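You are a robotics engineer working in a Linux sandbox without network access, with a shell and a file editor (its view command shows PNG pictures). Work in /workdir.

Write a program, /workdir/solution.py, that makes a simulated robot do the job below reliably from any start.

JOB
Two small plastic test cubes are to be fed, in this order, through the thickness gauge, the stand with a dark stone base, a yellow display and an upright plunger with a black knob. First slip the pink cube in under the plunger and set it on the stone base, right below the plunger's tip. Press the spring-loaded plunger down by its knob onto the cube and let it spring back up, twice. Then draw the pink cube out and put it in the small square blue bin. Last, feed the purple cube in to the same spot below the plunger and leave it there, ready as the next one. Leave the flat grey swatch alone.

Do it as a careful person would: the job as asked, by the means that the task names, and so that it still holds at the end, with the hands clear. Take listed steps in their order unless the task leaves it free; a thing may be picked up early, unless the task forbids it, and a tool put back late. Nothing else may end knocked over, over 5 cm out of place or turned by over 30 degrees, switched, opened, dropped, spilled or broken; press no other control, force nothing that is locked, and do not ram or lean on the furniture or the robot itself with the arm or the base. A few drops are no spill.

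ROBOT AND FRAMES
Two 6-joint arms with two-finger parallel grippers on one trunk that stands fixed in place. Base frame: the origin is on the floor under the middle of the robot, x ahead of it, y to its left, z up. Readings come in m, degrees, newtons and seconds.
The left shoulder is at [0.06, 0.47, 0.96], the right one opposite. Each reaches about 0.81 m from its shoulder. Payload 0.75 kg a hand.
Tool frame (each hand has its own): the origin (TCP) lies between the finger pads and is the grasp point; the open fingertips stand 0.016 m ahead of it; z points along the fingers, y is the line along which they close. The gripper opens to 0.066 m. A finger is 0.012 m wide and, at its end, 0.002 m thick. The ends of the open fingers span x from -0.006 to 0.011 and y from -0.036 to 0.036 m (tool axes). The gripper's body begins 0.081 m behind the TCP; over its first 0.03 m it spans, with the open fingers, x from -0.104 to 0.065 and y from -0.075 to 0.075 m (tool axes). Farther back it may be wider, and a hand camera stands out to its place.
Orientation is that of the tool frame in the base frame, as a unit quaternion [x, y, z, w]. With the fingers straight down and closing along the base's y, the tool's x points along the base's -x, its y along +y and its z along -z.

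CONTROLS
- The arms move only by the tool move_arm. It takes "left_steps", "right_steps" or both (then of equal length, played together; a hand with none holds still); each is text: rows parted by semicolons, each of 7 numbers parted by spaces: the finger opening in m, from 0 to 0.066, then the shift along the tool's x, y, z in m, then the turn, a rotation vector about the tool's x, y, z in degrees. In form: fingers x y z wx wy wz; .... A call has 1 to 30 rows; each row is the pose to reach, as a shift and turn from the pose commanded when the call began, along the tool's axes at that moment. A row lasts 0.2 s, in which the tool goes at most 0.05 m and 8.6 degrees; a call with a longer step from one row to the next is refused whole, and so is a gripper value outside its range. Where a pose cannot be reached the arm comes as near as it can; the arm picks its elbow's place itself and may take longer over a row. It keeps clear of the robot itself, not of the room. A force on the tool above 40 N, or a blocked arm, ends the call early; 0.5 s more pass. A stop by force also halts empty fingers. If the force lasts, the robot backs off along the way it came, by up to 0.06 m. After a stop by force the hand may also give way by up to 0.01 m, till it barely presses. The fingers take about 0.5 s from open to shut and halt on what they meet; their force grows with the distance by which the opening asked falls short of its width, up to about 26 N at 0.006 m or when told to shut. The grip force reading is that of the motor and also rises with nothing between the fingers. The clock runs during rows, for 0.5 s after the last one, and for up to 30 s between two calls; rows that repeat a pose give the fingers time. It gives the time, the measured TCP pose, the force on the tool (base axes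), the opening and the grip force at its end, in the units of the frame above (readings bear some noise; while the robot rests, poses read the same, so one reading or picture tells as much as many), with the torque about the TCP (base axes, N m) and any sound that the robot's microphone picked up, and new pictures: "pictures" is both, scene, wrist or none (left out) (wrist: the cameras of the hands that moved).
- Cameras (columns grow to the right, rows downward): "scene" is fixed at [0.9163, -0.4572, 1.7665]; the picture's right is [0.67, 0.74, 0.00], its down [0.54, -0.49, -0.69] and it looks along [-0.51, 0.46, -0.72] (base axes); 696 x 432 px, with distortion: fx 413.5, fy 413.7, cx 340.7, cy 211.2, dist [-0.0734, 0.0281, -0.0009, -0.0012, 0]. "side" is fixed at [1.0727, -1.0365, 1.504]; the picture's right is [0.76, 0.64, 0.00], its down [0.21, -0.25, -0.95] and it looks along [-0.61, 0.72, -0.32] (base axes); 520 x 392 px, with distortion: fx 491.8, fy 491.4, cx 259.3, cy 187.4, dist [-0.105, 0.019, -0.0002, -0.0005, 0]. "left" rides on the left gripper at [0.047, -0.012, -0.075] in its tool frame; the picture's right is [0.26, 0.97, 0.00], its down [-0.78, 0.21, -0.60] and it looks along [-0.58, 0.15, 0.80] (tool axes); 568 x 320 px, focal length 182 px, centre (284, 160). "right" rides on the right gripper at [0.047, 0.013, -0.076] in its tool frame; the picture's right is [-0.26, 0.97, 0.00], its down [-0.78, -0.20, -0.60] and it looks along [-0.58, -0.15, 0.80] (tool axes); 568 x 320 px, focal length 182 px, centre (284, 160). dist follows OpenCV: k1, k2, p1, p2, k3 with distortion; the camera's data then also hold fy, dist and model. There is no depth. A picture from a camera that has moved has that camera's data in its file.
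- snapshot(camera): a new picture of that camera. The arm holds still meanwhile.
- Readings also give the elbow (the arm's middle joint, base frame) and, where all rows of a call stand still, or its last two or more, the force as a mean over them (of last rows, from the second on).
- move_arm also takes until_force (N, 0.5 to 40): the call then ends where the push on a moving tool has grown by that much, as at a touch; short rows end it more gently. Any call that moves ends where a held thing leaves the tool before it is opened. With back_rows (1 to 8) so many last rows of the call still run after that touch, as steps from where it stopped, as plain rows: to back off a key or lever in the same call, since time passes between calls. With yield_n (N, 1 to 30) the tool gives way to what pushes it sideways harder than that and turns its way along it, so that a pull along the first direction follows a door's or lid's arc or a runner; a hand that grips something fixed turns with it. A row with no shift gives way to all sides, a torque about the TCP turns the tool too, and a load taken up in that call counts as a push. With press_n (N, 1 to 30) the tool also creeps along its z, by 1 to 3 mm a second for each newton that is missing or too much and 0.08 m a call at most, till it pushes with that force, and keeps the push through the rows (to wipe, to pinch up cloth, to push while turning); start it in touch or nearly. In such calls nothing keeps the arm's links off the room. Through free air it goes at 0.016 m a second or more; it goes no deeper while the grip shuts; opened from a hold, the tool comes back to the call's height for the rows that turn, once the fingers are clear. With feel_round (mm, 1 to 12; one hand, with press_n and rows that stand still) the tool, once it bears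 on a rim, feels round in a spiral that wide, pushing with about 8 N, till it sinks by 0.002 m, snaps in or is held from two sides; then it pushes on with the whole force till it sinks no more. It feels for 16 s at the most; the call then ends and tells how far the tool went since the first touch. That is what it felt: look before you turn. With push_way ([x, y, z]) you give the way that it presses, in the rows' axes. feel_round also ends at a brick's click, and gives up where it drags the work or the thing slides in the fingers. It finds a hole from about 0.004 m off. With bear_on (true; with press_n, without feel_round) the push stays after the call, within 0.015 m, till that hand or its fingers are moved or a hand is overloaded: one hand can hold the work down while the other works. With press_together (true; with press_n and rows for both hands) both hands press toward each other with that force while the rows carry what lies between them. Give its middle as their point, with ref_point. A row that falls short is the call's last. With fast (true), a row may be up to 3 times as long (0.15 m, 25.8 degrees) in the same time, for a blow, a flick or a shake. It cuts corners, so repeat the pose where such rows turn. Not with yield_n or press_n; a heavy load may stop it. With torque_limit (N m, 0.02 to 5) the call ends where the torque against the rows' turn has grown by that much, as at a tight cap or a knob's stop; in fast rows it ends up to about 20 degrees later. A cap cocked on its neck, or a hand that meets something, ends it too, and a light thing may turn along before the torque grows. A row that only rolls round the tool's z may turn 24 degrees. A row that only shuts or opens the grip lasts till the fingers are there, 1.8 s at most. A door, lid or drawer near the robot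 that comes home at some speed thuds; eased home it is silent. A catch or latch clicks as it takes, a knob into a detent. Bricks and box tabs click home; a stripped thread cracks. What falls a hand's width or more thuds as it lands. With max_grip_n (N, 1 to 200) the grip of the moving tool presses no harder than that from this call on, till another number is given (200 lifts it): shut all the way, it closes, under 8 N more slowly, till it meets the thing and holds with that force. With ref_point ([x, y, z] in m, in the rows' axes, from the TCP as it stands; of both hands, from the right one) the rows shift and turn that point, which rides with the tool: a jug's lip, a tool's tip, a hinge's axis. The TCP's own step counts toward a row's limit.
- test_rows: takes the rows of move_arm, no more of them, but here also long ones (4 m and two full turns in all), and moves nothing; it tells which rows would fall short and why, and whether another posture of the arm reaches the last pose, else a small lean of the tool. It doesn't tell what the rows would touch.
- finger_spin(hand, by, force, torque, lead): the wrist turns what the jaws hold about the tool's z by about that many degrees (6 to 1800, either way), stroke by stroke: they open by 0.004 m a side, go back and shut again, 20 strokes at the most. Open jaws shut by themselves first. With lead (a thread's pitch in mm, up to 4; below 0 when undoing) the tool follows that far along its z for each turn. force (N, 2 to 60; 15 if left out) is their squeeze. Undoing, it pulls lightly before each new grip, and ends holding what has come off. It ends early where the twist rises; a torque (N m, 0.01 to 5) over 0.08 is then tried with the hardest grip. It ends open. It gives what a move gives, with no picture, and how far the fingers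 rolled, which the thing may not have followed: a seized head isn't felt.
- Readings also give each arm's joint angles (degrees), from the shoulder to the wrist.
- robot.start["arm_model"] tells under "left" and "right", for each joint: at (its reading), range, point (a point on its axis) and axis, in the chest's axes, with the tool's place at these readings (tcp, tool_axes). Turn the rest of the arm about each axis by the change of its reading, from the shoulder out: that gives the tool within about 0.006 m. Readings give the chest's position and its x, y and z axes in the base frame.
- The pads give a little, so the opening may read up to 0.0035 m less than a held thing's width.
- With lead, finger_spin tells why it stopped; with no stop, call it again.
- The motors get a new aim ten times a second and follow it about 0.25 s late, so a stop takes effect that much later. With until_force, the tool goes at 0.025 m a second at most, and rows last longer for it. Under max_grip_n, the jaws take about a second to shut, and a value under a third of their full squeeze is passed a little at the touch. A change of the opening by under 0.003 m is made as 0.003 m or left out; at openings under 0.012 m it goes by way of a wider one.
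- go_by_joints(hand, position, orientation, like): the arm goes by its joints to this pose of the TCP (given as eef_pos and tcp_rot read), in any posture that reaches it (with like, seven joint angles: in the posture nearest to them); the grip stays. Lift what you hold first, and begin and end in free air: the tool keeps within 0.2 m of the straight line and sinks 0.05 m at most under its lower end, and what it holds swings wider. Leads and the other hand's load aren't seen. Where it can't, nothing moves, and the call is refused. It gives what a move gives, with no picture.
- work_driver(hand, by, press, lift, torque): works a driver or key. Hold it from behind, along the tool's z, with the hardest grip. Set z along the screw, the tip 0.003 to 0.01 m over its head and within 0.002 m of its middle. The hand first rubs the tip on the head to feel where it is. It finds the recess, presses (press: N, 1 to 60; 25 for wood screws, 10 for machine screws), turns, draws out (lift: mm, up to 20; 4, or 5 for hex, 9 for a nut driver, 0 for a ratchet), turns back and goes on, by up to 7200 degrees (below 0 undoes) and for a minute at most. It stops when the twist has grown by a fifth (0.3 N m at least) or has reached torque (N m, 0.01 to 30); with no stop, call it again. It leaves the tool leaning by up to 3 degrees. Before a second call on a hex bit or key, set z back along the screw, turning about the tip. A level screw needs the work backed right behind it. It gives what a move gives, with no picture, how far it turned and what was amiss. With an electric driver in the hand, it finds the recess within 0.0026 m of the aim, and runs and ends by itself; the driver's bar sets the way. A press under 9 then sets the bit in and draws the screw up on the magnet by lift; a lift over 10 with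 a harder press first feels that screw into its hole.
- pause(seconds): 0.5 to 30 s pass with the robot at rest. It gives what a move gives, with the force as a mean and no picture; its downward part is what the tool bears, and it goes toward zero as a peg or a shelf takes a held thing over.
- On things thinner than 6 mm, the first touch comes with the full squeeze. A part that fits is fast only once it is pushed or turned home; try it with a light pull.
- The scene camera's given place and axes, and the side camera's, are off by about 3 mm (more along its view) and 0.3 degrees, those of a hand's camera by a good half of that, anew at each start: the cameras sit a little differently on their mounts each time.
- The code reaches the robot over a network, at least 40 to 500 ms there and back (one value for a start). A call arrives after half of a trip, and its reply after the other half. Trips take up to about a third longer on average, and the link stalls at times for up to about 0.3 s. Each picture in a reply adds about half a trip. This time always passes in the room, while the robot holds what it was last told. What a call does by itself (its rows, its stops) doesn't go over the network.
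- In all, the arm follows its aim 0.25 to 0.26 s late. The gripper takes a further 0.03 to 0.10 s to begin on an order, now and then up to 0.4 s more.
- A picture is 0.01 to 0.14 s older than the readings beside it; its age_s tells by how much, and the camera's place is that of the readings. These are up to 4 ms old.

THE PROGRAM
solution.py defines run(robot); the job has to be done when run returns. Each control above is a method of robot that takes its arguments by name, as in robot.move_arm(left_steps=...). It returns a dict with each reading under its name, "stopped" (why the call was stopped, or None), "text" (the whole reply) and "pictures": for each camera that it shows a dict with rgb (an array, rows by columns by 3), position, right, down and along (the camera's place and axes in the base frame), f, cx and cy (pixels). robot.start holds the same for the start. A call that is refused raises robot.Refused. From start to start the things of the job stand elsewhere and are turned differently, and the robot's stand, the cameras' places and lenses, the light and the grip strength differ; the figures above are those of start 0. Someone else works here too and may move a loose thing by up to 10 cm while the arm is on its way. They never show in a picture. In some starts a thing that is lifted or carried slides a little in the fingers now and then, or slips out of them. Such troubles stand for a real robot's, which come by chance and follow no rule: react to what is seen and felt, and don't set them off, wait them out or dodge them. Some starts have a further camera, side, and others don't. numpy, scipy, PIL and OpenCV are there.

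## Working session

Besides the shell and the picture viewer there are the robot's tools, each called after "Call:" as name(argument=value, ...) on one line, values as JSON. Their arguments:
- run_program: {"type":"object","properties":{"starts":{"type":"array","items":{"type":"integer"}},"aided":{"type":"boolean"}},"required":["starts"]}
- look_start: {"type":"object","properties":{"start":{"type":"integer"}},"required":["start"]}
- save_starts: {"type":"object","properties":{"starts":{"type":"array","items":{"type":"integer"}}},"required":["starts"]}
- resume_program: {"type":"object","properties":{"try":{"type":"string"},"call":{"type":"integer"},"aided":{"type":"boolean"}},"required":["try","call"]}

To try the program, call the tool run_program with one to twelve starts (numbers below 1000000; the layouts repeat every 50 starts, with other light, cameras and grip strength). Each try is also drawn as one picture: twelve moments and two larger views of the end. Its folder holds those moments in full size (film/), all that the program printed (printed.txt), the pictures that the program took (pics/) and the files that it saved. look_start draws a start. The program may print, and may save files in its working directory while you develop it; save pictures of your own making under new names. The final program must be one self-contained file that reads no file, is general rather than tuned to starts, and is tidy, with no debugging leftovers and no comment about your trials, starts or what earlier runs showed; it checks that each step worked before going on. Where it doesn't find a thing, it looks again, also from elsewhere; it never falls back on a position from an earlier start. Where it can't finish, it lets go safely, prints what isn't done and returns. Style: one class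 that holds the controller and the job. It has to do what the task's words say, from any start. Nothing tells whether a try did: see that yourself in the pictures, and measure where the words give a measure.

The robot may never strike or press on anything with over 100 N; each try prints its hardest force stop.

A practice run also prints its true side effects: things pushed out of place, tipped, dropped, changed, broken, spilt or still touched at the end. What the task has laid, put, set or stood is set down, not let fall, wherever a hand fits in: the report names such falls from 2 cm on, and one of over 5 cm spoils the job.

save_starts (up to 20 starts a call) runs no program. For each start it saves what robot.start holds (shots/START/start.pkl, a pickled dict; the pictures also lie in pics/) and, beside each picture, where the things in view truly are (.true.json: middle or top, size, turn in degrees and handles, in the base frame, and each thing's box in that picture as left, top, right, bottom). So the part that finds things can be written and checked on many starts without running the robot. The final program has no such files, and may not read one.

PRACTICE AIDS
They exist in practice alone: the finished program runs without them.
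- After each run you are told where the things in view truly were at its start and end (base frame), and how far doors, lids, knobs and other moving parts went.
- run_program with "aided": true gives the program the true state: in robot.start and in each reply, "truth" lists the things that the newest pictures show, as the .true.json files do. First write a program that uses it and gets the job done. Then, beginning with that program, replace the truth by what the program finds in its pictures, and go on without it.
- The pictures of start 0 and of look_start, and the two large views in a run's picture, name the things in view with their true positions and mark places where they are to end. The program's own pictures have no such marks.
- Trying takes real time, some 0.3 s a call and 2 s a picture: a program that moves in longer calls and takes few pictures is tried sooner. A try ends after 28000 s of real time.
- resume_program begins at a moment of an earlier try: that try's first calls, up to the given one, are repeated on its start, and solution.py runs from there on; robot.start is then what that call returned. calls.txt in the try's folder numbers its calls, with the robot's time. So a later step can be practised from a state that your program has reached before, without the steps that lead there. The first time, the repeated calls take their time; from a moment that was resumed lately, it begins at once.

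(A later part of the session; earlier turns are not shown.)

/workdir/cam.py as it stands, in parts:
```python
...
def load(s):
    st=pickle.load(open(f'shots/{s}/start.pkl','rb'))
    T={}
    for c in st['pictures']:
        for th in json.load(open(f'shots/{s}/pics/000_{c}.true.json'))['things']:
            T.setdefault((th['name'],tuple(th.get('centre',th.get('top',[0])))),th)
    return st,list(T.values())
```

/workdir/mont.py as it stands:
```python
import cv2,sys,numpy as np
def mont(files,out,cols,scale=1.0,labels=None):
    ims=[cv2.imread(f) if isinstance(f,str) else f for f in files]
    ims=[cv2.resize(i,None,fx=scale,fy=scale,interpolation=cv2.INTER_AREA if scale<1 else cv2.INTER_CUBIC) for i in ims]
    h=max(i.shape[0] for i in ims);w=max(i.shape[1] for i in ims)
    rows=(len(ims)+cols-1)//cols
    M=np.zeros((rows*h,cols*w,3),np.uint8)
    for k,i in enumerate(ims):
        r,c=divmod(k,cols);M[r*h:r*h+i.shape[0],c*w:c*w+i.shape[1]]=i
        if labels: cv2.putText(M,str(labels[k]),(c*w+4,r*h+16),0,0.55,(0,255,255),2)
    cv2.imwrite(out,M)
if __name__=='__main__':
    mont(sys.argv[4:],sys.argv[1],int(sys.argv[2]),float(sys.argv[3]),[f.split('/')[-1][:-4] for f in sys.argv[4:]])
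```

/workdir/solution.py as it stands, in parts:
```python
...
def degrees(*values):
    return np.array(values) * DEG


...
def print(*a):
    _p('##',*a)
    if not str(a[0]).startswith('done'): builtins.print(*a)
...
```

Call:
run_program(starts=[14,15,16,17,18,19,20,21,22,23])

```text
start 14: the program ran to its end; ended at 309 s after 192 calls; force stops 0; side effects: none; picture: runs/011_start14/film.png
truly, at the start (base frame, m): calibration cube middle [0.367, 0.071, 0.87], turned -162.0 degrees; thickness gauge anvil top [0.515, 0.064, 0.891], turned -90.0 degrees; thickness gauge plunger middle [0.511, 0.063, 1.077], slid to -0.0 (shut 0.0, open 0.055); printed tray middle [0.61, -0.101, 0.882], turned -70.0 degrees; calibration cube middle [0.427, 0.007, 0.87], turned 70.0 degrees; colour swatch middle [0.488, 0.219, 0.862], turned 45.0 degrees
truly, at the end (base frame, m): calibration cube middle [0.608, -0.108, 0.874], turned -132.0 degrees; thickness gauge anvil top [0.515, 0.063, 0.891], turned -90.0 degrees; thickness gauge plunger middle [0.511, 0.063, 1.077], slid to -0.0 (shut 0.0, open 0.055); printed tray middle [0.61, -0.101, 0.882], turned -70.0 degrees; calibration cube middle [0.514, 0.063, 0.901], turned 92.0 degrees; colour swatch middle [0.488, 0.219, 0.862], turned 45.0 degrees; thickness gauge zero button middle [0.473, 0.064, 1.012], slid to -0.0 (shut 0.0, open 0.005); dryer heat dial middle [0.632, 0.282, 0.9], turned to 0.0 degrees (shut 0.0, open 120.0)
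truly, parts that move: thickness gauge plunger slides from 0 (shut) to 55 (open) mm: -0 at the start, -0 to 35.6 on the way, -0 at the end; filament dryer start button slides from 0 (shut) to 5 (open) mm: -0 at the start, -0 to -0 on the way, -0 at the end; dryer heat dial turns from 0 (shut) to 120 (open) degrees: 0 at the start, 0 to 0 on the way, 0 at the end; thickness gauge zero button slides from 0 (shut) to 5 (open) mm: -0 at the start, -0 to -0 on the way, -0 at the end; filament dryer lid turns from 0 (shut) to 100 (open) degrees: -0 at the start, -0 to -0 on the way, -0 at the end; ultrasonic timer dial turns from 0 (shut) to 60 (open) degrees: 0 at the start, 0 to 0 on the way, 0 at the end; ultrasonic cleaner start button slides from 0 (shut) to 5 (open) mm: -0 at the start, -0 to -0 on the way, -0 at the end
set the purple cube under the plunger: the purple cube isn't right below the tip

start 15: the program ran to its end; ended at 236 s after 141 calls; force stops 0; side effects: none; picture: runs/011_start15/film.png
truly, at the start (base frame, m): calibration cube middle [0.348, -0.021, 0.87], turned -110.0 degrees; thickness gauge anvil top [0.469, 0.059, 0.891], turned -45.0 degrees; thickness gauge plunger middle [0.466, 0.056, 1.077], slid to -0.0 (shut 0.0, open 0.055); printed tray middle [0.53, -0.082, 0.882], turned -113.0 degrees; calibration cube middle [0.435, -0.084, 0.87], turned -110.0 degrees; cable clip middle [0.423, 0.541, 1.346], turned 8.0 degrees; filament dryer lid middle [0.48, 0.438, 1.008], turned to -0.0 degrees (shut 0.0, open 100.0); cable clip middle [0.471, 0.542, 1.346], turned -18.0 degrees; hardware cabinet clips drawer middle [0.45, 0.588, 1.353], slid to 0.0 (shut 0.0, open 0.129); calibration cube middle [0.531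, 0.535, 1.349], turned 3.0 degrees; filament dryer middle [0.48, 0.44, 0.907], turned 0.0 degrees; dryer heat dial middle [0.398, 0.296, 0.9], turned to 0.0 degrees (shut 0.0, open 120.0); hardware cabinet belts drawer middle [0.45, 0.588, 1.425], slid to 0.0 (shut 0.0, open 0.129); calibration cube middle [0.563, 0.537, 1.349], turned -6.0 degrees; filament dryer start button middle [0.468, 0.304, 0.905], slid to -0.0 (shut 0.0, open 0.005); hardware cabinet cubes drawer middle [0.565, 0.588, 1.353], slid to 0.0 (shut 0.0, open 0.129)
truly, at the end (base frame, m): calibration cube middle [0.532, -0.077, 0.874], turned -31.0 degrees; thickness gauge anvil top [0.469, 0.059, 0.891], turned -45.0 degrees; thickness gauge plunger middle [0.466, 0.056, 1.077], slid to -0.0 (shut 0.0, open 0.055); printed tray middle [0.53, -0.082, 0.882], turned -113.0 degrees; calibration cube middle [0.472, 0.062, 0.901], turned -145.0 degrees; cable clip middle [0.423, 0.541, 1.346], turned 8.0 degrees; filament dryer lid middle [0.48, 0.438, 1.008], turned to -0.0 degrees (shut 0.0, open 100.0); cable clip middle [0.471, 0.542, 1.346], turned -18.0 degrees; hardware cabinet clips drawer middle [0.45, 0.588, 1.353], slid to 0.0 (shut 0.0, open 0.129); calibration cube middle [0.531, 0.535, 1.349], turned 3.0 degrees; filament dryer middle [0.48, 0.44, 0.907], turned 0.0 degrees; dryer heat dial middle [0.398, 0.296, 0.9], turned to 0.0 degrees (shut 0.0, open 120.0); hardware cabinet belts drawer middle [0.45, 0.588, 1.425], slid to 0.0 (shut 0.0, open 0.129); calibration cube middle [0.563, 0.537, 1.349], turned -6.0 degrees; filament dryer start button middle [0.468, 0.304, 0.905], slid to -0.0 (shut 0.0, open 0.005); hardware cabinet cubes drawer middle [0.565, 0.588, 1.353], slid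 to 0.0 (shut 0.0, open 0.129)
truly, parts that move: thickness gauge plunger slides from 0 (shut) to 55 (open) mm: -0 at the start, -0 to 35.6 on the way, -0 at the end; filament dryer lid turns from 0 (shut) to 100 (open) degrees: -0 at the start, -0 to -0 on the way, -0 at the end; hardware cabinet clips drawer slides from 0 (shut) to 129 (open) mm: 0 at the start, 0 to 0 on the way, 0 at the end; dryer heat dial turns from 0 (shut) to 120 (open) degrees: 0 at the start, 0 to 0 on the way, 0 at the end; hardware cabinet belts drawer slides from 0 (shut) to 129 (open) mm: 0 at the start, 0 to 0 on the way, 0 at the end; filament dryer start button slides from 0 (shut) to 5 (open) mm: -0 at the start, -0 to -0 on the way, -0 at the end; hardware cabinet cubes drawer slides from 0 (shut) to 129 (open) mm: 0 at the start, 0 to 0 on the way, 0 at the end; thickness gauge zero button slides from 0 (shut) to 5 (open) mm: -0 at the start, -0 to -0 on the way, -0 at the end

start 16: the program ran to its end; ended at 252 s after 137 calls; force stops 0; side effects: none; picture: runs/011_start16/film.png
truly, at the start (base frame, m): calibration cube middle [0.397, 0.056, 0.87], turned -21.0 degrees; thickness gauge anvil top [0.515, -0.007, 0.891], turned -90.0 degrees; thickness gauge plunger middle [0.511, -0.007, 1.077], slid to -0.0 (shut 0.0, open 0.055); printed tray middle [0.612, -0.197, 0.882], turned -131.0 degrees; calibration cube middle [0.424, -0.052, 0.87], turned -132.0 degrees
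truly, at the end (base frame, m): calibration cube middle [0.619, -0.194, 0.874], turned 47.0 degrees; thickness gauge anvil top [0.515, -0.007, 0.891], turned -90.0 degrees; thickness gauge plunger middle [0.511, -0.007, 1.077], slid to -0.0 (shut 0.0, open 0.055); printed tray middle [0.612, -0.197, 0.882], turned -131.0 degrees; calibration cube middle [0.515, -0.008, 0.901], turned -175.0 degrees; colour swatch middle [0.488, 0.148, 0.862], turned 45.0 degrees
truly, parts that move: thickness gauge plunger slides from 0 (shut) to 55 (open) mm: -0 at the start, -0 to 35.4 on the way, -0 at the end; thickness gauge zero button slides from 0 (shut) to 5 (open) mm: -0 at the start, -0 to -0 on the way, -0 at the end; dryer heat dial turns from 0 (shut) to 120 (open) degrees: 0 at the start, 0 to 0 on the way, 0 at the end; filament dryer start button slides from 0 (shut) to 5 (open) mm: -0 at the start, -0 to -0 on the way, -0 at the end; filament dryer lid turns from 0 (shut) to 100 (open) degrees: -0 at the start, -0 to -0 on the way, -0 at the end; ultrasonic timer dial turns from 0 (shut) to 60 (open) degrees: 0 at the start, 0 to 0 on the way, 0 at the end; ultrasonic cleaner start button slides from 0 (shut) to 5 (open) mm: -0 at the start, -0 to -0 on the way, -0 at the end

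start 17: the program ran to its end; ended at 222 s after 139 calls; force stops 0; side effects: none; picture: runs/011_start17/film.png
truly, at the start (base frame, m): calibration cube middle [0.415, -0.091, 0.87], turned 62.0 degrees; thickness gauge anvil top [0.469, 0.059, 0.891], turned -45.0 degrees; thickness gauge plunger middle [0.466, 0.056, 1.077], slid to -0.0 (shut 0.0, open 0.055); printed tray middle [0.646, -0.025, 0.882], turned -85.0 degrees; calibration cube middle [0.448, -0.04, 0.87], turned -127.0 degrees; cable clip middle [0.423, 0.541, 1.346], turned 8.0 degrees; filament dryer lid middle [0.48, 0.438, 1.008], turned to -0.0 degrees (shut 0.0, open 100.0); cable clip middle [0.425, 0.585, 1.346], turned 9.0 degrees; cable clip middle [0.471, 0.542, 1.346], turned -18.0 degrees; hardware cabinet clips drawer middle [0.45, 0.588, 1.353], slid to 0.0 (shut 0.0, open 0.129); calibration cube middle [0.531, 0.535, 1.349], turned 3.0 degrees; filament dryer middle [0.48, 0.44, 0.907], turned 0.0 degrees; dryer heat dial middle [0.398, 0.296, 0.9], turned to 0.0 degrees (shut 0.0, open 120.0); hardware cabinet belts drawer middle [0.45, 0.588, 1.425], slid to 0.0 (shut 0.0, open 0.129); calibration cube middle [0.563, 0.537, 1.349], turned -6.0 degrees; hardware cabinet cubes drawer middle [0.565, 0.588, 1.353], slid to 0.0 (shut 0.0, open 0.129)
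truly, at the end (base frame, m): calibration cube middle [0.625, -0.032, 0.874], turned 6.0 degrees; thickness gauge anvil top [0.469, 0.059, 0.891], turned -45.0 degrees; thickness gauge plunger middle [0.466, 0.056, 1.077], slid to -0.0 (shut 0.0, open 0.055); printed tray middle [0.646, -0.025, 0.882], turned -85.0 degrees; calibration cube middle [0.466, 0.058, 0.901], turned -146.0 degrees; cable clip middle [0.423, 0.541, 1.346], turned 8.0 degrees; filament dryer lid middle [0.48, 0.438, 1.008], turned to -0.0 degrees (shut 0.0, open 100.0); cable clip middle [0.425, 0.585, 1.346], turned 9.0 degrees; cable clip middle [0.471, 0.542, 1.346], turned -18.0 degrees; hardware cabinet clips drawer middle [0.45, 0.588, 1.353], slid to 0.0 (shut 0.0, open 0.129); calibration cube middle [0.531, 0.535, 1.349], turned 3.0 degrees; filament dryer middle [0.48, 0.44, 0.907], turned 0.0 degrees; dryer heat dial middle [0.398, 0.296, 0.9], turned to 0.0 degrees (shut 0.0, open 120.0); hardware cabinet belts drawer middle [0.45, 0.588, 1.425], slid to 0.0 (shut 0.0, open 0.129); calibration cube middle [0.563, 0.537, 1.349], turned -6.0 degrees; hardware cabinet cubes drawer middle [0.565, 0.588, 1.353], slid to 0.0 (shut 0.0, open 0.129)
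truly, parts that move: thickness gauge plunger slides from 0 (shut) to 55 (open) mm: -0 at the start, -0 to 35.6 on the way, -0 at the end; filament dryer lid turns from 0 (shut) to 100 (open) degrees: -0 at the start, -0 to -0 on the way, -0 at the end; hardware cabinet clips drawer slides from 0 (shut) to 129 (open) mm: 0 at the start, 0 to 0 on the way, 0 at the end; dryer heat dial turns from 0 (shut) to 120 (open) degrees: 0 at the start, 0 to 0 on the way, 0 at the end; hardware cabinet belts drawer slides from 0 (shut) to 129 (open) mm: 0 at the start, 0 to 0 on the way, 0 at the end; hardware cabinet cubes drawer slides from 0 (shut) to 129 (open) mm: 0 at the start, 0 to 0 on the way, 0 at the end; thickness gauge zero button slides from 0 (shut) to 5 (open) mm: -0 at the start, -0 to -0 on the way, -0 at the end; filament dryer start button slides from 0 (shut) to 5 (open) mm: -0 at the start, -0 to -0 on the way, -0 at the end

start 18: the program ran to its end; ended at 230 s after 142 calls; force stops 0; side effects: none; picture: runs/011_start18/film.png
truly, at the start (base frame, m): calibration cube middle [0.346, 0.043, 0.87], turned -135.0 degrees; thickness gauge anvil top [0.469, 0.059, 0.891], turned -45.0 degrees; thickness gauge plunger middle [0.466, 0.056, 1.077], slid to -0.0 (shut 0.0, open 0.055); printed tray middle [0.617, -0.077, 0.882], turned 3.0 degrees; calibration cube middle [0.394, -0.05, 0.87], turned 170.0 degrees; cable clip middle [0.423, 0.541, 1.346], turned 8.0 degrees; filament dryer lid middle [0.48, 0.438, 1.008], turned to -0.0 degrees (shut 0.0, open 100.0); cable clip middle [0.425, 0.585, 1.346], turned 9.0 degrees; cable clip middle [0.471, 0.542, 1.346], turned -18.0 degrees; hardware cabinet clips drawer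 middle [0.45, 0.588, 1.353], slid to 0.0 (shut 0.0, open 0.129); calibration cube middle [0.531, 0.535, 1.349], turned 3.0 degrees; filament dryer middle [0.48, 0.44, 0.907], turned 0.0 degrees; calibration cube middle [0.533, 0.577, 1.349], turned 12.0 degrees; hardware cabinet belts drawer middle [0.45, 0.588, 1.425], slid to 0.0 (shut 0.0, open 0.129); dryer heat dial middle [0.398, 0.296, 0.9], turned to 0.0 degrees (shut 0.0, open 120.0); calibration cube middle [0.563, 0.537, 1.349], turned -6.0 degrees
truly, at the end (base frame, m): calibration cube middle [0.599, -0.089, 0.874], turned 95.0 degrees; thickness gauge anvil top [0.469, 0.059, 0.891], turned -45.0 degrees; thickness gauge plunger middle [0.466, 0.056, 1.077], slid to -0.0 (shut 0.0, open 0.055); printed tray middle [0.617, -0.077, 0.882], turned 3.0 degrees; calibration cube middle [0.469, 0.058, 0.901], turned -151.0 degrees; cable clip middle [0.423, 0.541, 1.346], turned 8.0 degrees; filament dryer lid middle [0.48, 0.438, 1.008], turned to -0.0 degrees (shut 0.0, open 100.0); cable clip middle [0.425, 0.585, 1.346], turned 9.0 degrees; cable clip middle [0.471, 0.542, 1.346], turned -18.0 degrees; hardware cabinet clips drawer middle [0.45, 0.588, 1.353], slid to 0.0 (shut 0.0, open 0.129); calibration cube middle [0.531, 0.535, 1.349], turned 3.0 degrees; filament dryer middle [0.48, 0.44, 0.907], turned 0.0 degrees; calibration cube middle [0.533, 0.577, 1.349], turned 12.0 degrees; hardware cabinet belts drawer middle [0.45, 0.588, 1.425], slid to 0.0 (shut 0.0, open 0.129); dryer heat dial middle [0.398, 0.296, 0.9], turned to 0.0 degrees (shut 0.0, open 120.0); calibration cube middle [0.563, 0.537, 1.349], turned -6.0 degrees
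truly, parts that move: thickness gauge plunger slides from 0 (shut) to 55 (open) mm: -0 at the start, -0 to 35.6 on the way, -0 at the end; filament dryer lid turns from 0 (shut) to 100 (open) degrees: -0 at the start, -0 to -0 on the way, -0 at the end; hardware cabinet clips drawer slides from 0 (shut) to 129 (open) mm: 0 at the start, 0 to 0 on the way, 0 at the end; hardware cabinet belts drawer slides from 0 (shut) to 129 (open) mm: 0 at the start, 0 to 0 on the way, 0 at the end; dryer heat dial turns from 0 (shut) to 120 (open) degrees: 0 at the start, 0 to 0 on the way, 0 at the end; thickness gauge zero button slides from 0 (shut) to 5 (open) mm: -0 at the start, -0 to -0 on the way, -0 at the end; filament dryer start button slides from 0 (shut) to 5 (open) mm: -0 at the start, -0 to -0 on the way, -0 at the end

start 19: the program ran to its end; ended at 294 s after 177 calls; force stops 0; side effects: none; picture: runs/011_start19/film.png
truly, at the start (base frame, m): calibration cube middle [0.371, 0.028, 0.87], turned -31.0 degrees; thickness gauge anvil top [0.515, -0.007, 0.891], turned -90.0 degrees; thickness gauge plunger middle [0.511, -0.007, 1.077], slid to -0.0 (shut 0.0, open 0.055); printed tray middle [0.569, -0.245, 0.882], turned 23.0 degrees; calibration cube middle [0.345, -0.068, 0.87], turned -25.0 degrees
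truly, at the end (base frame, m): calibration cube middle [0.576, -0.245, 0.874], turned 19.0 degrees; thickness gauge anvil top [0.515, -0.007, 0.891], turned -90.0 degrees; thickness gauge plunger middle [0.511, -0.007, 1.077], slid to -0.0 (shut 0.0, open 0.055); printed tray middle [0.569, -0.244, 0.882], turned 23.0 degrees; calibration cube middle [0.515, -0.008, 0.901], turned 9.0 degrees; colour swatch middle [0.488, 0.148, 0.862], turned 45.0 degrees
truly, parts that move: thickness gauge plunger slides from 0 (shut) to 55 (open) mm: -0 at the start, -0 to 35.6 on the way, -0 at the end; thickness gauge zero button slides from 0 (shut) to 5 (open) mm: -0 at the start, -0 to -0 on the way, -0 at the end; dryer heat dial turns from 0 (shut) to 120 (open) degrees: 0 at the start, 0 to 0 on the way, 0 at the end; filament dryer start button slides from 0 (shut) to 5 (open) mm: -0 at the start, -0 to -0 on the way, -0 at the end; filament dryer lid turns from 0 (shut) to 100 (open) degrees: -0 at the start, -0 to -0 on the way, -0 at the end; ultrasonic timer dial turns from 0 (shut) to 60 (open) degrees: 0 at the start, 0 to 0 on the way, 0 at the end

start 20: the program ran to its end; ended at 226 s after 140 calls; force stops 0; side effects: none; picture: runs/011_start20/film.png
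truly, at the start (base frame, m): calibration cube middle [0.377, -0.03, 0.87], turned 93.0 degrees; thickness gauge anvil top [0.515, -0.007, 0.891], turned -90.0 degrees; thickness gauge plunger middle [0.511, -0.007, 1.077], slid to -0.0 (shut 0.0, open 0.055); printed tray middle [0.605, -0.219, 0.882], turned -4.0 degrees; calibration cube middle [0.387, -0.11, 0.87], turned -140.0 degrees
truly, at the end (base frame, m): calibration cube middle [0.611, -0.22, 0.874], turned 84.0 degrees; thickness gauge anvil top [0.515, -0.007, 0.891], turned -90.0 degrees; thickness gauge plunger middle [0.511, -0.007, 1.077], slid to -0.0 (shut 0.0, open 0.055); printed tray middle [0.605, -0.219, 0.882], turned -4.0 degrees; calibration cube middle [0.515, -0.008, 0.901], turned -180.0 degrees; thickness gauge zero button middle [0.473, -0.007, 1.012], slid to -0.0 (shut 0.0, open 0.005)
truly, parts that move: thickness gauge plunger slides from 0 (shut) to 55 (open) mm: -0 at the start, -0 to 35.6 on the way, -0 at the end; thickness gauge zero button slides from 0 (shut) to 5 (open) mm: -0 at the start, -0 to -0 on the way, -0 at the end; filament dryer start button slides from 0 (shut) to 5 (open) mm: -0 at the start, -0 to -0 on the way, -0 at the end; dryer heat dial turns from 0 (shut) to 120 (open) degrees: 0 at the start, 0 to 0 on the way, 0 at the end; filament dryer lid turns from 0 (shut) to 100 (open) degrees: -0 at the start, -0 to -0 on the way, -0 at the end; ultrasonic timer dial turns from 0 (shut) to 60 (open) degrees: 0 at the start, 0 to 0 on the way, 0 at the end; ultrasonic cleaner start button slides from 0 (shut) to 5 (open) mm: -0 at the start, -0 to -0 on the way, -0 at the end

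start 21: the program ran to its end; ended at 278 s after 164 calls; force stops 0; side effects: none; picture: runs/011_start21/film.png
truly, at the start (base frame, m): calibration cube middle [0.37, -0.008, 0.87], turned 71.0 degrees; thickness gauge anvil top [0.515, -0.007, 0.891], turned -90.0 degrees; thickness gauge plunger middle [0.511, -0.007, 1.077], slid to -0.0 (shut 0.0, open 0.055); printed tray middle [0.599, -0.175, 0.882], turned 18.0 degrees; calibration cube middle [0.38, -0.092, 0.87], turned -173.0 degrees
truly, at the end (base frame, m): calibration cube middle [0.6, -0.172, 0.874], turned 37.0 degrees; thickness gauge anvil top [0.515, -0.007, 0.891], turned -90.0 degrees; thickness gauge plunger middle [0.511, -0.007, 1.077], slid to -0.0 (shut 0.0, open 0.055); printed tray middle [0.599, -0.175, 0.882], turned 19.0 degrees; calibration cube middle [0.512, -0.01, 0.901], turned 165.0 degrees; thickness gauge zero button middle [0.473, -0.007, 1.012], slid to -0.0 (shut 0.0, open 0.005)
truly, parts that move: thickness gauge plunger slides from 0 (shut) to 55 (open) mm: -0 at the start, -0 to 35.6 on the way, -0 at the end; thickness gauge zero button slides from 0 (shut) to 5 (open) mm: -0 at the start, -0 to -0 on the way, -0 at the end; filament dryer start button slides from 0 (shut) to 5 (open) mm: -0 at the start, -0 to -0 on the way, -0 at the end; dryer heat dial turns from 0 (shut) to 120 (open) degrees: 0 at the start, 0 to 0 on the way, 0 at the end; filament dryer lid turns from 0 (shut) to 100 (open) degrees: -0 at the start, -0 to -0 on the way, -0 at the end; ultrasonic timer dial turns from 0 (shut) to 60 (open) degrees: 0 at the start, 0 to 0 on the way, 0 at the end; ultrasonic cleaner start button slides from 0 (shut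) to 5 (open) mm: -0 at the start, -0 to -0 on the way, -0 at the end

start 22: the program ran to its end; ended at 244 s after 154 calls; force stops 0; side effects: none; picture: runs/011_start22/film.png
truly, at the start (base frame, m): calibration cube middle [0.394, -0.059, 0.87], turned -62.0 degrees; thickness gauge anvil top [0.519, 0.109, 0.891], turned -45.0 degrees; thickness gauge plunger middle [0.516, 0.106, 1.077], slid to -0.0 (shut 0.0, open 0.055); printed tray middle [0.646, -0.03, 0.882], turned 11.0 degrees; calibration cube middle [0.452, -0.016, 0.87], turned -1.0 degrees; filament dryer lid middle [0.53, 0.488, 1.008], turned to -0.0 degrees (shut 0.0, open 100.0); cable clip middle [0.521, 0.592, 1.346], turned -18.0 degrees; dryer heat dial middle [0.448, 0.346, 0.9], turned to 0.0 degrees (shut 0.0, open 120.0); hardware cabinet clips drawer middle [0.5, 0.638, 1.353], slid to 0.0 (shut 0.0, open 0.129); filament dryer middle [0.53, 0.49, 0.907], turned 0.0 degrees; filament dryer start button middle [0.518, 0.354, 0.905], slid to -0.0 (shut 0.0, open 0.005); calibration cube middle [0.581, 0.585, 1.349], turned 3.0 degrees; hardware cabinet belts drawer middle [0.5, 0.638, 1.425], slid to 0.0 (shut 0.0, open 0.129); calibration cube middle [0.613, 0.587, 1.349], turned -6.0 degrees; shaft coupler middle [0.467, 0.588, 1.495], turned 12.0 degrees; hardware cabinet cubes drawer middle [0.615, 0.638, 1.353], slid to 0.0 (shut 0.0, open 0.129)
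truly, at the end (base frame, m): calibration cube middle [0.627, -0.045, 0.874], turned -94.0 degrees; thickness gauge anvil top [0.519, 0.109, 0.891], turned -45.0 degrees; thickness gauge plunger middle [0.516, 0.106, 1.077], slid to -0.0 (shut 0.0, open 0.055); printed tray middle [0.646, -0.03, 0.882], turned 11.0 degrees; calibration cube middle [0.518, 0.108, 0.901], turned 30.0 degrees; filament dryer lid middle [0.53, 0.488, 1.008], turned to -0.0 degrees (shut 0.0, open 100.0); dryer heat dial middle [0.448, 0.346, 0.9], turned to 0.0 degrees (shut 0.0, open 120.0); filament dryer start button middle [0.518, 0.354, 0.905], slid to -0.0 (shut 0.0, open 0.005); cable clip middle [0.521, 0.592, 1.346], turned -18.0 degrees; filament dryer middle [0.53, 0.49, 0.907], turned 0.0 degrees; colour swatch middle [0.39, 0.2, 0.862], turned 90.0 degrees; hardware cabinet clips drawer middle [0.5, 0.638, 1.353], slid to 0.0 (shut 0.0, open 0.129); shop rag middle [0.491, 0.255, 0.863], its own corners [[0.556, 0.19, 0.861], [0.557, 0.197, 0.862], [0.553, 0.196, 0.862], [0.546, 0.192, 0.863]], 26% lying open; calibration cube middle [0.581, 0.585, 1.349], turned 3.0 degrees; thickness gauge zero button middle [0.489, 0.079, 1.012], slid to -0.0 (shut 0.0, open 0.005); hardware cabinet belts drawer middle [0.5, 0.638, 1.425], slid to 0.0 (shut 0.0, open 0.129)
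truly, parts that move: thickness gauge plunger slides from 0 (shut) to 55 (open) mm: -0 at the start, -0 to 35.6 on the way, -0 at the end; filament dryer lid turns from 0 (shut) to 100 (open) degrees: -0 at the start, -0 to -0 on the way, -0 at the end; dryer heat dial turns from 0 (shut) to 120 (open) degrees: 0 at the start, 0 to 0 on the way, 0 at the end; hardware cabinet clips drawer slides from 0 (shut) to 129 (open) mm: 0 at the start, 0 to 0 on the way, 0 at the end; filament dryer start button slides from 0 (shut) to 5 (open) mm: -0 at the start, -0 to -0 on the way, -0 at the end; hardware cabinet belts drawer slides from 0 (shut) to 129 (open) mm: 0 at the start, 0 to 0 on the way, 0 at the end; hardware cabinet cubes drawer slides from 0 (shut) to 129 (open) mm: 0 at the start, 0 to 0 on the way, 0 at the end; thickness gauge zero button slides from 0 (shut) to 5 (open) mm: -0 at the start, -0 to -0 on the way, -0 at the end

start 23: the program ran to its end; ended at 233 s after 147 calls; force stops 0; side effects: none; picture: runs/011_start23/film.png
truly, at the start (base frame, m): calibration cube middle [0.346, -0.01, 0.87], turned 158.0 degrees; thickness gauge anvil top [0.515, -0.007, 0.891], turned -90.0 degrees; thickness gauge plunger middle [0.511, -0.007, 1.077], slid to -0.0 (shut 0.0, open 0.055); printed tray middle [0.614, -0.235, 0.882], turned -157.0 degrees; calibration cube middle [0.332, -0.052, 0.87], turned 82.0 degrees
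truly, at the end (base frame, m): calibration cube middle [0.616, -0.242, 0.874], turned -78.0 degrees; thickness gauge anvil top [0.515, -0.007, 0.891], turned -90.0 degrees; thickness gauge plunger middle [0.511, -0.007, 1.077], slid to -0.0 (shut 0.0, open 0.055); printed tray middle [0.614, -0.235, 0.882], turned -157.0 degrees; calibration cube middle [0.512, -0.006, 0.901], turned 89.0 degrees; colour swatch middle [0.488, 0.148, 0.862], turned 45.0 degrees
truly, parts that move: thickness gauge plunger slides from 0 (shut) to 55 (open) mm: -0 at the start, -0 to 35.5 on the way, -0 at the end; dryer heat dial turns from 0 (shut) to 120 (open) degrees: 0 at the start, 0 to 0 on the way, 0 at the end; filament dryer start button slides from 0 (shut) to 5 (open) mm: -0 at the start, -0 to -0 on the way, -0 at the end; filament dryer lid turns from 0 (shut) to 100 (open) degrees: -0 at the start, -0 to -0 on the way, -0 at the end; thickness gauge zero button slides from 0 (shut) to 5 (open) mm: -0 at the start, -0 to -0 on the way, -0 at the end; ultrasonic timer dial turns from 0 (shut) to 60 (open) degrees: 0 at the start, 0 to 0 on the way, 0 at the end; ultrasonic cleaner start button slides from 0 (shut) to 5 (open) mm: -0 at the start, -0 to -0 on the way, -0 at the end
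```

```bash
cd /workdir && python3 sm.py 011; grep -n "off_spot\|## set\|## done" runs/011_start14/dbg.txt
```

```text
011_start14 F32 ('r', '9.8') pi3.5 | pi3.4 | pi4.3 | | LOST'purple'@185 MOVED-purple[-22, 45, 0]@188 slide[2.0, 0.0, -1.0]/41@211 slide[3.0, -0.0, -7.0]/-16@214 pu11.1 <the purple cube isn't right below the tip@233> pu14.2 slide[-1.0, 0.0, -0.0]/-10@285 pu0.9 |
011_start15 F27 ('r', '2.3') pi1.8 | pi1.8 | pi1.9 | | slide[2.0, 0.0, -1.0]/17@211 pu3.0 |
011_start16 F29 ('r', '3.8') pi0.8 | pi0.6 | pi1.3 | | pu2.4 |
011_start17 F28 ('r', '32.2') slide[2.0, 0.0, 1.0]/27@40 slide[-3.0, 0.0, 2.0]/-27@42 pi2.9 | pi3.4 | pi4.7 | | pu3.9 |
011_start18 F29 ('r', '18.6') MOVED-pink[24, -61, 0]@25 pi1.6 | pi1.2 | pi1.1 | | pu0.9 |
011_start19 F27 ('r', '1.8') pi1.9 | pi1.8 | pi1.9 | MOVED-pink[44, -3, -2]@174 <set aside right@192> | pu0.6 |
011_start20 F26 ('r', '6.0') pi1.3 | pi1.5 | pi1.4 | | pu1.1 |
011_start21 F30 ('r', '5.0') pi2.2 | pi2.1 | pi2.2 | MOVED-pink[32, -4, -1]@160 <set aside right@181> | pu2.6 |
011_start22 F28 ('r', '26.4') slide[3.0, 0.0, -2.0]/25@40 slide[-3.0, 0.0, 2.0]/-25@44 pi2.4 | pi2.8 | pi3.7 | | pu1.6 |
011_start23 F25 ('r', '0.0') pi1.3 | pi1.1 | pi1.1 | | pu3.0 |
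31:## off_spot pink 3.5 [-1.4, -3.2, 10.2]
32:## done: set the pink cube under the plunger
36:## off_spot pink 3.4 [-1.3, -3.1, 10.1]
58:## done: press the plunger once
62:## off_spot pink 4.3 [-1.8, -3.9, 10.3]
91:## done: press the plunger a second time
115:## done: put the pink cube in the bin
150:## off_spot purple 11.1 [10.8, 2.4, 10.9]
151:## set the purple cube under the plunger: the purple cube isn't right below the tip
155:## off_spot purple 14.2 [13.6, 4.2, 10.9]
186:## off_spot purple 0.9 [-0.7, -0.6, 10.2]
190:## done: set the purple cube under the plunger
```

```bash
cd /workdir && sed -n 125,156p runs/011_start14/dbg.txt | cut -c1-170; echo; grep -n "held" runs/011_start17/dbg.txt | cut -c1-120 | head -5; grep -n "held" runs/011_start22/dbg.txt | cut -c1-120 | head -5;  grep -n "held" runs/011_start15/dbg.txt | cut -c1-120 | tail -5; cat zc.py
```

```text
[192] look right (0.2s) bin [606.9, -99.6, 858.1]/19 gauge [509.8, 65.7, 890.6]/0 purple [393.3, 56.8, 870.0]/66 err [-0.6, 0.4, -0.4, 2.1, 1.7, 2.4] [0.4, -1.3, -2.6]
[194] travel right [371, 6, 934] az 66 pitch 50 q [54, 23, 92, 17, 27, -25]
[195] look right (0.2s) bin [606.9, -99.7, 858.1]/19 gauge [509.8, 65.7, 890.6]/0 purple [392.8, 56.5, 870.2]/67 err [-0.6, 0.4, -0.4, 2.1, 1.7, 2.3] [0.4, -1.3, -2.6]
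   glide [383.7, 36.2, 900.7] miss [-0.8, 1.2, -1.6] F [-9.8, -15.0, 1.4] w 0.0417
[198] look right (0.1s) gauge [509.8, 65.9, 890.6]/-0 purple [392.1, 55.9, 870.7]/67 err [-0.6, 0.4, -0.4, 2.2, 1.8, 2.3] [0.5, -1.3, -2.5]
   glide [391.1, 53.9, 881.2] miss [-1.2, -0.6, -0.4] F [-10.9, -14.7, 2.4] w 0.0417
   glide [390.3, 53.8, 910.6] miss [1.1, 1.3, -2.7] F [-1.9, -2.6, -9.3] w 0.0187
[203] look right (0.2s) gauge [509.8, 65.9, 890.6]/-0 held [3.8, -0.3, 8.1] p-49 err [-0.6, 0.4, -0.3, 2.2, 1.7, 2.2] [0.5, -1.3, -2.4]
[203] travel right [405, 28, 931] az 20 pitch 22 q [69, 34, 90, -93, 44, 117]
[209] look right (0.2s) bin [608.1, -100.3, 858.0]/19 gauge [509.8, 65.8, 890.5]/0 err [-0.6, 0.3, -0.3, 2.3, 1.9, 1.8] [0.4, -0.9, -2.1]
   glide [461.0, 48.4, 923.6] miss [-2.6, 1.7, 2.3] F [-8.9, -18.0, 2.6] w 0.0187
[211] look right (0.3s) bin [608.9, -101.8, 857.8]/19 gauge [509.7, 65.7, 890.5]/0 held [5.8, 0.2, 7.5] p-8 err [-0.6, 0.3, -0.3, 2.4, 1.9, 2.0] [0.4, -0.7, -2.1]
   glide [507.7, 64.8, 919.1] miss [1.3, -0.4, -0.8] F [-10.9, -17.7, 3.0] w 0.0187
[214] look right (0.4s) bin [608.4, -102.5, 857.9]/19 gauge [509.9, 66.0, 890.5]/0 held [8.9, 0.1, 0.4] p-24 err [-0.6, 0.4, -0.4, 2.3, 1.9, 2.0] [0.6, -0.9, -2.1]
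   glide [512.3, 66.8, 914.5] miss [-0.2, -0.8, -0.4] F [-12.5, -18.8, 3.6] w 0.0187
   glide [512.3, 66.8, 910.5] miss [0.1, 0.1, 1.2] F [-9.2, -15.6, 3.9] w 0.0187
   push at [512.6, 67.0, 911.8] miss [0.3, 0.3, 3.1] F [-8.8, -17.6, 6.0]
   push at [512.6, 67.3, 911.6] miss [0.3, 0.6, 2.8] F [-12.1, -19.8, 7.3]
   push at [512.9, 67.7, 911.8] miss [0.6, 1.0, 3.3] F [-2.5, -5.2, 6.9]
   push at [513.1, 68.0, 911.7] miss [0.8, 1.3, 2.8] F [4.5, 12.1, 5.9]
   push at [512.9, 67.9, 911.7] miss [0.6, 1.2, 3.0] F [11.3, 19.6, 5.8]
   push at [512.5, 67.1, 911.6] miss [0.2, 0.3, 2.9] F [3.5, 5.4, 7.6]
   glide [404.6, 27.9, 930.6] miss [0.8, -0.9, -0.8] F [7.9, 18.1, -6.6] w 0.0417
[229] travel right [436, -40, 994] az 50 pitch 50 q [48, 19, 86, 2, 35, -3]
[233] look right (0.2s) bin [608.4, -100.8, 857.8]/19 gauge [510.1, 66.1, 890.5]/0 purple [520.7, 68.4, 901.6]/21 err [-0.7, 0.4, -0.5, 2.2, 1.7, 2.1] [0.6, -1.0, -2.2]
## off_spot purple 11.1 [10.8, 2.4, 10.9]
## set the purple cube under the plunger: the purple cube isn't right below the tip
[233] look scene (0.2s) bin [608.7, -100.7, 857.7]/19 purple [521.9, 69.1, 901.4]/22 
[233] travel right [449, -37, 995] az 50 pitch 50 q [48, 21, 83, 3, 36, -4]
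[235] look right (0.2s) bin [609.0, -99.8, 857.5]/19 gauge [510.1, 66.1, 890.5]/0 purple [523.4, 70.2, 901.7]/22 err [-0.7, 0.4, -0.5, 2.2, 1.7, 2.1] [0.6, -1.0, -2.1]
## off_spot purple 14.2 [13.6, 4.2, 10.9]
[235] travel left [419, 150, 1011] az -40 pitch 58 q [-42, 5, 99, 2, 44, -3]

14:[30] look right (0.3s) held [4.6, 0.1, 8.5] p-41 purple [443.1, -34.0, 870.2]/55 err [0.1, -0.3, -0.0, 2.0, 0.8, 0.6]
17:[37] look right (0.5s) gauge [462.6, 66.5, 890.9]/45 held [4.8, 0.1, 8.5] p-40 purple [443.4, -34.1, 870.1]/55 err [0
19:[40] look right (0.3s) bin [645.1, -17.5, 860.5]/5 gauge [462.7, 66.6, 890.9]/45 held [6.8, 0.2, 9.7] p-13 purple [44
21:[42] look right (0.3s) bin [644.6, -17.4, 860.8]/5 gauge [462.4, 66.3, 890.9]/45 held [4.0, 0.2, 11.2] p-40 err [0.1,
96:[146] look right (0.5s) gauge [463.5, 67.9, 891.0]/45 held [4.8, -0.2, 9.1] p-23 purple [443.2, -32.6, 870.3]/54 err 
17:[33] look right (0.3s) held [5.5, 0.3, 8.9] p-39 err [0.1, -0.1, 0.3, -1.8, 1.1, 3.2] [-1.6, -1.4, -0.2]
20:[37] look right (0.5s) bin [648.1, -37.7, 859.8]/10 gauge [519.7, 103.3, 891.0]/44 held [5.7, 0.3, 8.6] p-39 purple [
22:[40] look right (0.3s) bin [648.0, -38.2, 859.5]/10 gauge [519.5, 103.1, 891.0]/44 held [8.6, 0.4, 6.7] p-14 err [0.1
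25:[44] look right (0.4s) bin [647.8, -38.6, 859.3]/10 gauge [519.6, 103.3, 891.0]/44 held [5.8, 0.4, 8.7] p-39 err [0.1
109:[174] look right (0.5s) bin [649.6, -42.0, 860.3]/9 gauge [523.2, 99.6, 890.5]/44 held [6.3, -0.1, 9.6] p-22 purple 
106:[167] look right (0.3s) bin [532.9, -80.4, 860.1]/67 gauge [471.7, 61.3, 891.0]/45 held [7.3, -0.6, 9.1] p-20 err [-
124:[198] look right (0.2s) bin [534.5, -79.1, 859.8]/66 gauge [471.6, 61.1, 890.9]/45 held [5.4, -0.1, 9.1] p-36 err [-
126:[208] look right (0.3s) bin [534.9, -80.5, 859.7]/67 gauge [471.6, 61.1, 890.9]/45 held [5.5, -0.2, 8.8] p-36 err [-
128:[211] look right (0.3s) bin [534.2, -81.3, 859.7]/67 gauge [471.5, 61.1, 890.9]/45 held [7.8, -0.2, 8.1] p-19 err [-
130:[214] look right (0.3s) bin [534.2, -80.8, 859.9]/69 gauge [471.5, 61.0, 890.9]/45 held [7.8, 0.0, 8.2] p-19 err [-0
# zc.py out run:t:name[:cam] ...  zoomed crop round a thing
import sys,pickle,cv2,numpy as np
from types import SimpleNamespace
import solution as S
from mont import mont
ims=[];names=[]
for a in sys.argv[2:]:
    r,t,n,*cam=a.split(':'); L=[e for e in pickle.load(open(f'runs/{r}/log.pkl','rb')) if (e['cam'] in cam if cam else e['cam'] in S.HANDS)]
    e=L[int(np.argmin([abs(e['t']-float(t)) for e in L]))]; v=SimpleNamespace(pose=e['pose'],lens=e['lens'],dist=e['dist'])
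    p=e['held'][1] if e['held'] and e['held'][0]==n else e['things'][n]
    px=S.project(v,S.placed(p,S.outline(n,S.local(p,v.pose[:3,3]))[0])); c=px.mean(0); h=max(20,np.abs(px-c).max()*1.5); k=160/h
    M=np.array([[k,0,160-k*c[0]],[0,k,160-k*c[1]]]); im=cv2.warpAffine(e['rgb'][:,:,::-1].copy(),M,(320,320),flags=cv2.INTER_CUBIC)
    for x,y in px@M[:,:2].T+M[:,2]: cv2.circle(im,(int(x),int(y)),1,(0,255,0) if n in e['seen'] else (0,0,255),-1)
    ims.append(im); names.append(f"{r[-7:]} {e['t']:.0f} {e['cam']}")
mont(ims,sys.argv[1],4,1.0,names)
```

```bash
cd /workdir && python3 zc.py w/a.png 011_start14:203:purple 011_start14:209:purple 011_start14:211:purple 011_start14:214:purple 011_start17:37:pink 011_start17:40:pink 011_start17:42:pink 011_start22:37:pink 011_start22:40:pink 011_start22:44:pink 011_start15:208:purple 011_start15:211:purple
```

```text
(no output)
```

View /workdir/w/a.png

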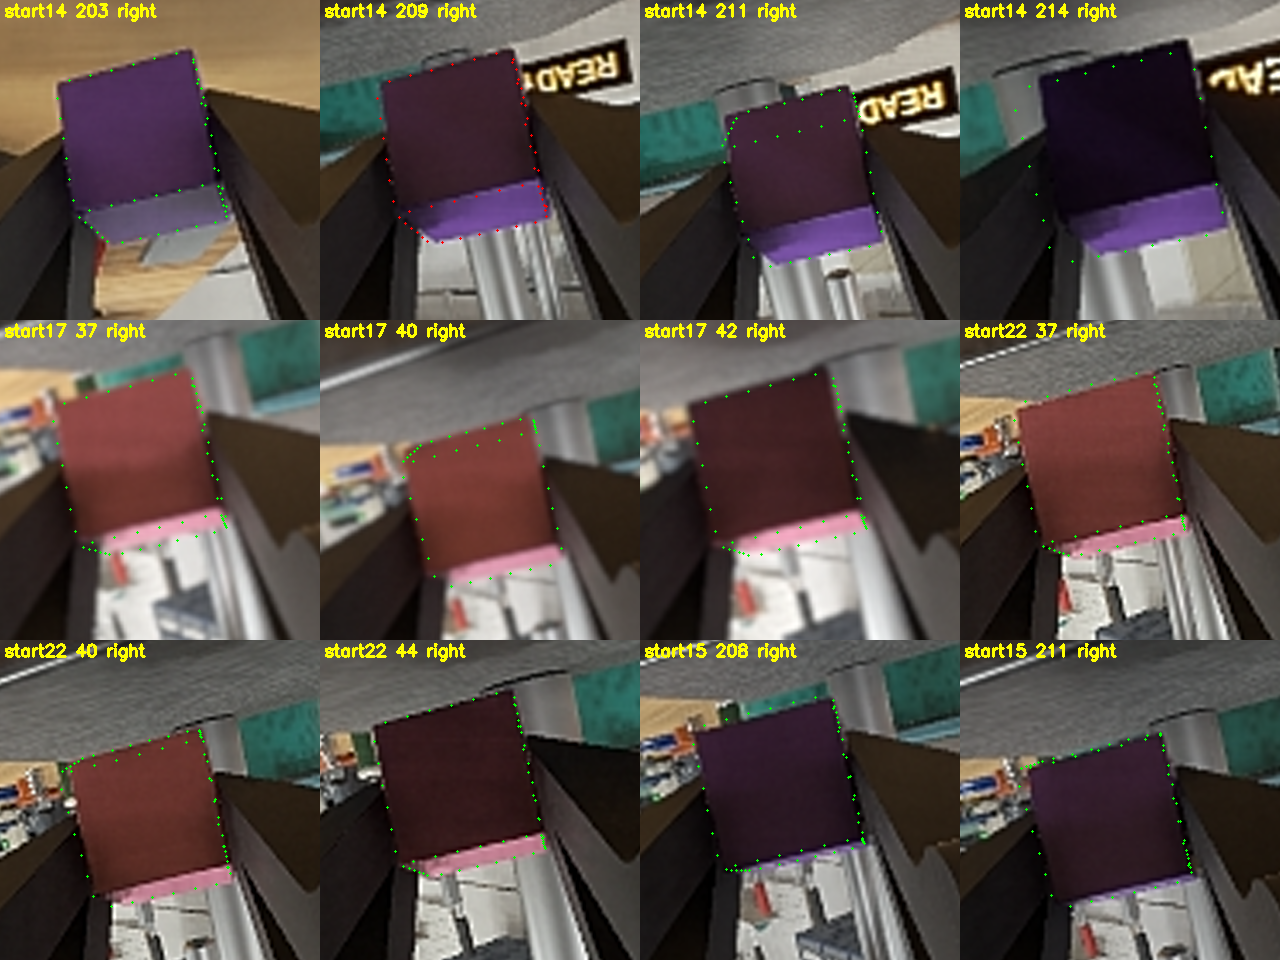

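```bash
cd /workdir && ls runs | tr '\n' ' '; ls w | tr '\n' ' '; cat > w/heldset.py <<'E'
import sys,pickle,glob,numpy as np
sys.path.insert(0,'/workdir')
import solution as S
seqs=[]
for d in sorted(glob.glob('runs/*_start*')):
    if int(d.split('/')[1][:3])<8: continue
    try: L=pickle.load(open(d+'/log.pkl','rb'))
    except Exception: continue
    cur=[]
    for e in L:
        if e['cam'] not in S.HANDS: continue
        if e['held']: cur.append(dict(run=d[5:],t=e['t'],name=e['held'][0],rgb=e['rgb'],pose=np.linalg.inv(e['tool'])@e['pose'],lens=e['lens'],dist=e['dist'],held=np.linalg.inv(e['tool'])@e['held'][1],seen=e['held'][0] in e['seen']))
        elif cur: seqs.append(cur); cur=[]
    if cur: seqs.append(cur)
pickle.dump(seqs,open('w/held.pkl','wb'))
print(len(seqs),sum(map(len,seqs)))
for s in seqs:
    h0=s[0]['held']; p=lambda h:np.degrees(np.arctan2(h[0,0],h[2,0]))
    d=[(np.linalg.norm((e['held']-h0)[:3,3])*1000,p(e['held'])-p(h0)) for e in s[1:]]
    if any(a>1.5 or abs(b)>4 for a,b in d) or not all(e['seen'] for e in s): print(s[0]['run'],s[0]['name'],round(s[0]['t']),round(p(h0)),[(round(a,1),round(b)) for a,b in d],[int(e['seen']) for e in s])
E
python3 w/heldset.py
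```

```text
004_start0 005_start0 005_start1 006_start0 007_start1 007_start12 007_start2 007_start3 007_start4 007_start7 008_start1 008_start2 008_start3 008_start4 009_start2 009_start4 009_start5 009_start6 010_start10 010_start11 010_start13 010_start7 010_start8 010_start9 011_start14 011_start15 011_start16 011_start17 011_start18 011_start19 011_start20 011_start21 011_start22 011_start23 a.png a.txt b.txt b9.py col.pkl f1.txt f2.txt f_none.txt f_slip.txt f_stone.txt far.py hf.py hf0.pkl hf1.pkl m.png o.txt o1.txt o2.txt p.pkl s0.txt s1.txt st.py st0.pkl st1.pkl stone.py trv.py 76 276
008_start1 pink 168 -21 [(np.float64(0.6), 0), (np.float64(1.8), 0)] [1, 1, 1]
008_start4 pink 167 -21 [(np.float64(0.8), -3), (np.float64(0.6), -4), (np.float64(0.4), -3)] [1, 1, 1, 1]
009_start2 pink 35 -40 [(np.float64(0.2), 1), (np.float64(0.9), 0), (np.float64(1.5), 0)] [1, 1, 1, 1]
009_start2 pink 173 -23 [(np.float64(2.0), 3), (np.float64(0.7), 0)] [1, 1, 1]
009_start2 purple 221 -39 [(np.float64(0.7), 0), (np.float64(0.7), 0), (np.float64(2.0), 0)] [1, 1, 0, 1]
009_start4 purple 254 -35 [(np.float64(0.5), 0), (np.float64(1.7), 9), (np.float64(0.8), 0)] [1, 1, 1, 1]
009_start5 pink 191 -21 [(np.float64(3.1), 3), (np.float64(2.9), 1)] [1, 1, 1]
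009_start5 purple 240 -40 [(np.float64(0.4), 1), (np.float64(5.8), 20), (np.float64(1.0), 1)] [1, 1, 1, 1]
009_start6 pink 195 -33 [(np.float64(3.3), 13), (np.float64(3.3), 14)] [1, 1, 1]
009_start6 purple 241 -43 [(np.float64(2.0), 8), (np.float64(2.0), 9), (np.float64(2.9), 8)] [1, 1, 1, 1]
010_start10 purple 173 -39 [(np.float64(5.6), 22), (np.float64(5.6), 22), (np.float64(1.1), 1)] [1, 1, 0, 1]
010_start11 purple 223 -35 [(np.float64(0.8), 0), (np.float64(1.5), -1), (np.float64(1.8), 0)] [1, 1, 1, 1]
010_start13 pink 39 -35 [(np.float64(0.5), 2), (np.float64(1.1), 0), (np.float64(2.7), -1)] [1, 1, 1, 1]
010_start13 pink 178 -25 [(np.float64(3.0), 7), (np.float64(3.0), 7)] [1, 1, 1]
010_start7 pink 202 -23 [(np.float64(1.4), 2), (np.float64(1.9), 2)] [1, 1, 1]
010_start7 purple 242 -50 [(np.float64(0.0), 0), (np.float64(0.0), 0), (np.float64(0.0), 0)] [1, 0, 0, 0]
010_start8 pink 142 -24 [(np.float64(1.6), 2), (np.float64(2.2), 2)] [1, 1, 1]
010_start9 pink 27 -35 [(np.float64(2.1), -1), (np.float64(2.3), -2), (np.float64(2.9), -1)] [1, 1, 1, 1]
011_start14 purple 203 -49 [(np.float64(0.0), 0), (np.float64(2.2), 41), (np.float64(9.2), 25)] [1, 0, 1, 1]
011_start14 purple 270 -24 [(np.float64(0.5), 1), (np.float64(0.2), 1), (np.float64(1.7), -9)] [1, 1, 1, 1]
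011_start15 pink 32 -40 [(np.float64(0.4), 1), (np.float64(0.4), 1), (np.float64(0.5), 0)] [1, 1, 0, 1]
011_start15 purple 198 -36 [(np.float64(0.3), 0), (np.float64(2.7), 17), (np.float64(2.6), 17)] [1, 1, 1, 1]
011_start16 purple 216 -56 [(np.float64(0.9), 0), (np.float64(1.6), -1), (np.float64(2.2), -1)] [1, 1, 1, 1]
011_start17 pink 30 -41 [(np.float64(0.2), 1), (np.float64(2.5), 27), (np.float64(2.8), 1)] [1, 1, 1, 1]
011_start18 pink 44 -50 [(np.float64(0.6), 0), (np.float64(1.2), 0), (np.float64(1.7), -1)] [1, 1, 1, 1]
011_start19 purple 262 -42 [(np.float64(1.0), 5), (np.float64(1.0), 6), (np.float64(1.3), 6)] [1, 1, 1, 1]
011_start20 purple 194 -35 [(np.float64(0.5), 1), (np.float64(0.9), 1), (np.float64(1.9), 0)] [1, 1, 1, 1]
011_start21 purple 243 -34 [(np.float64(0.8), -1), (np.float64(1.5), -1), (np.float64(1.7), -1)] [1, 1, 1, 1]
011_start22 pink 33 -39 [(np.float64(0.4), 0), (np.float64(3.8), 25), (np.float64(0.4), 0)] [1, 1, 1, 1]
011_start22 purple 212 -36 [(np.float64(0.1), 1), (np.float64(0.1), 1), (np.float64(0.6), 0)] [1, 1, 0, 1]
```

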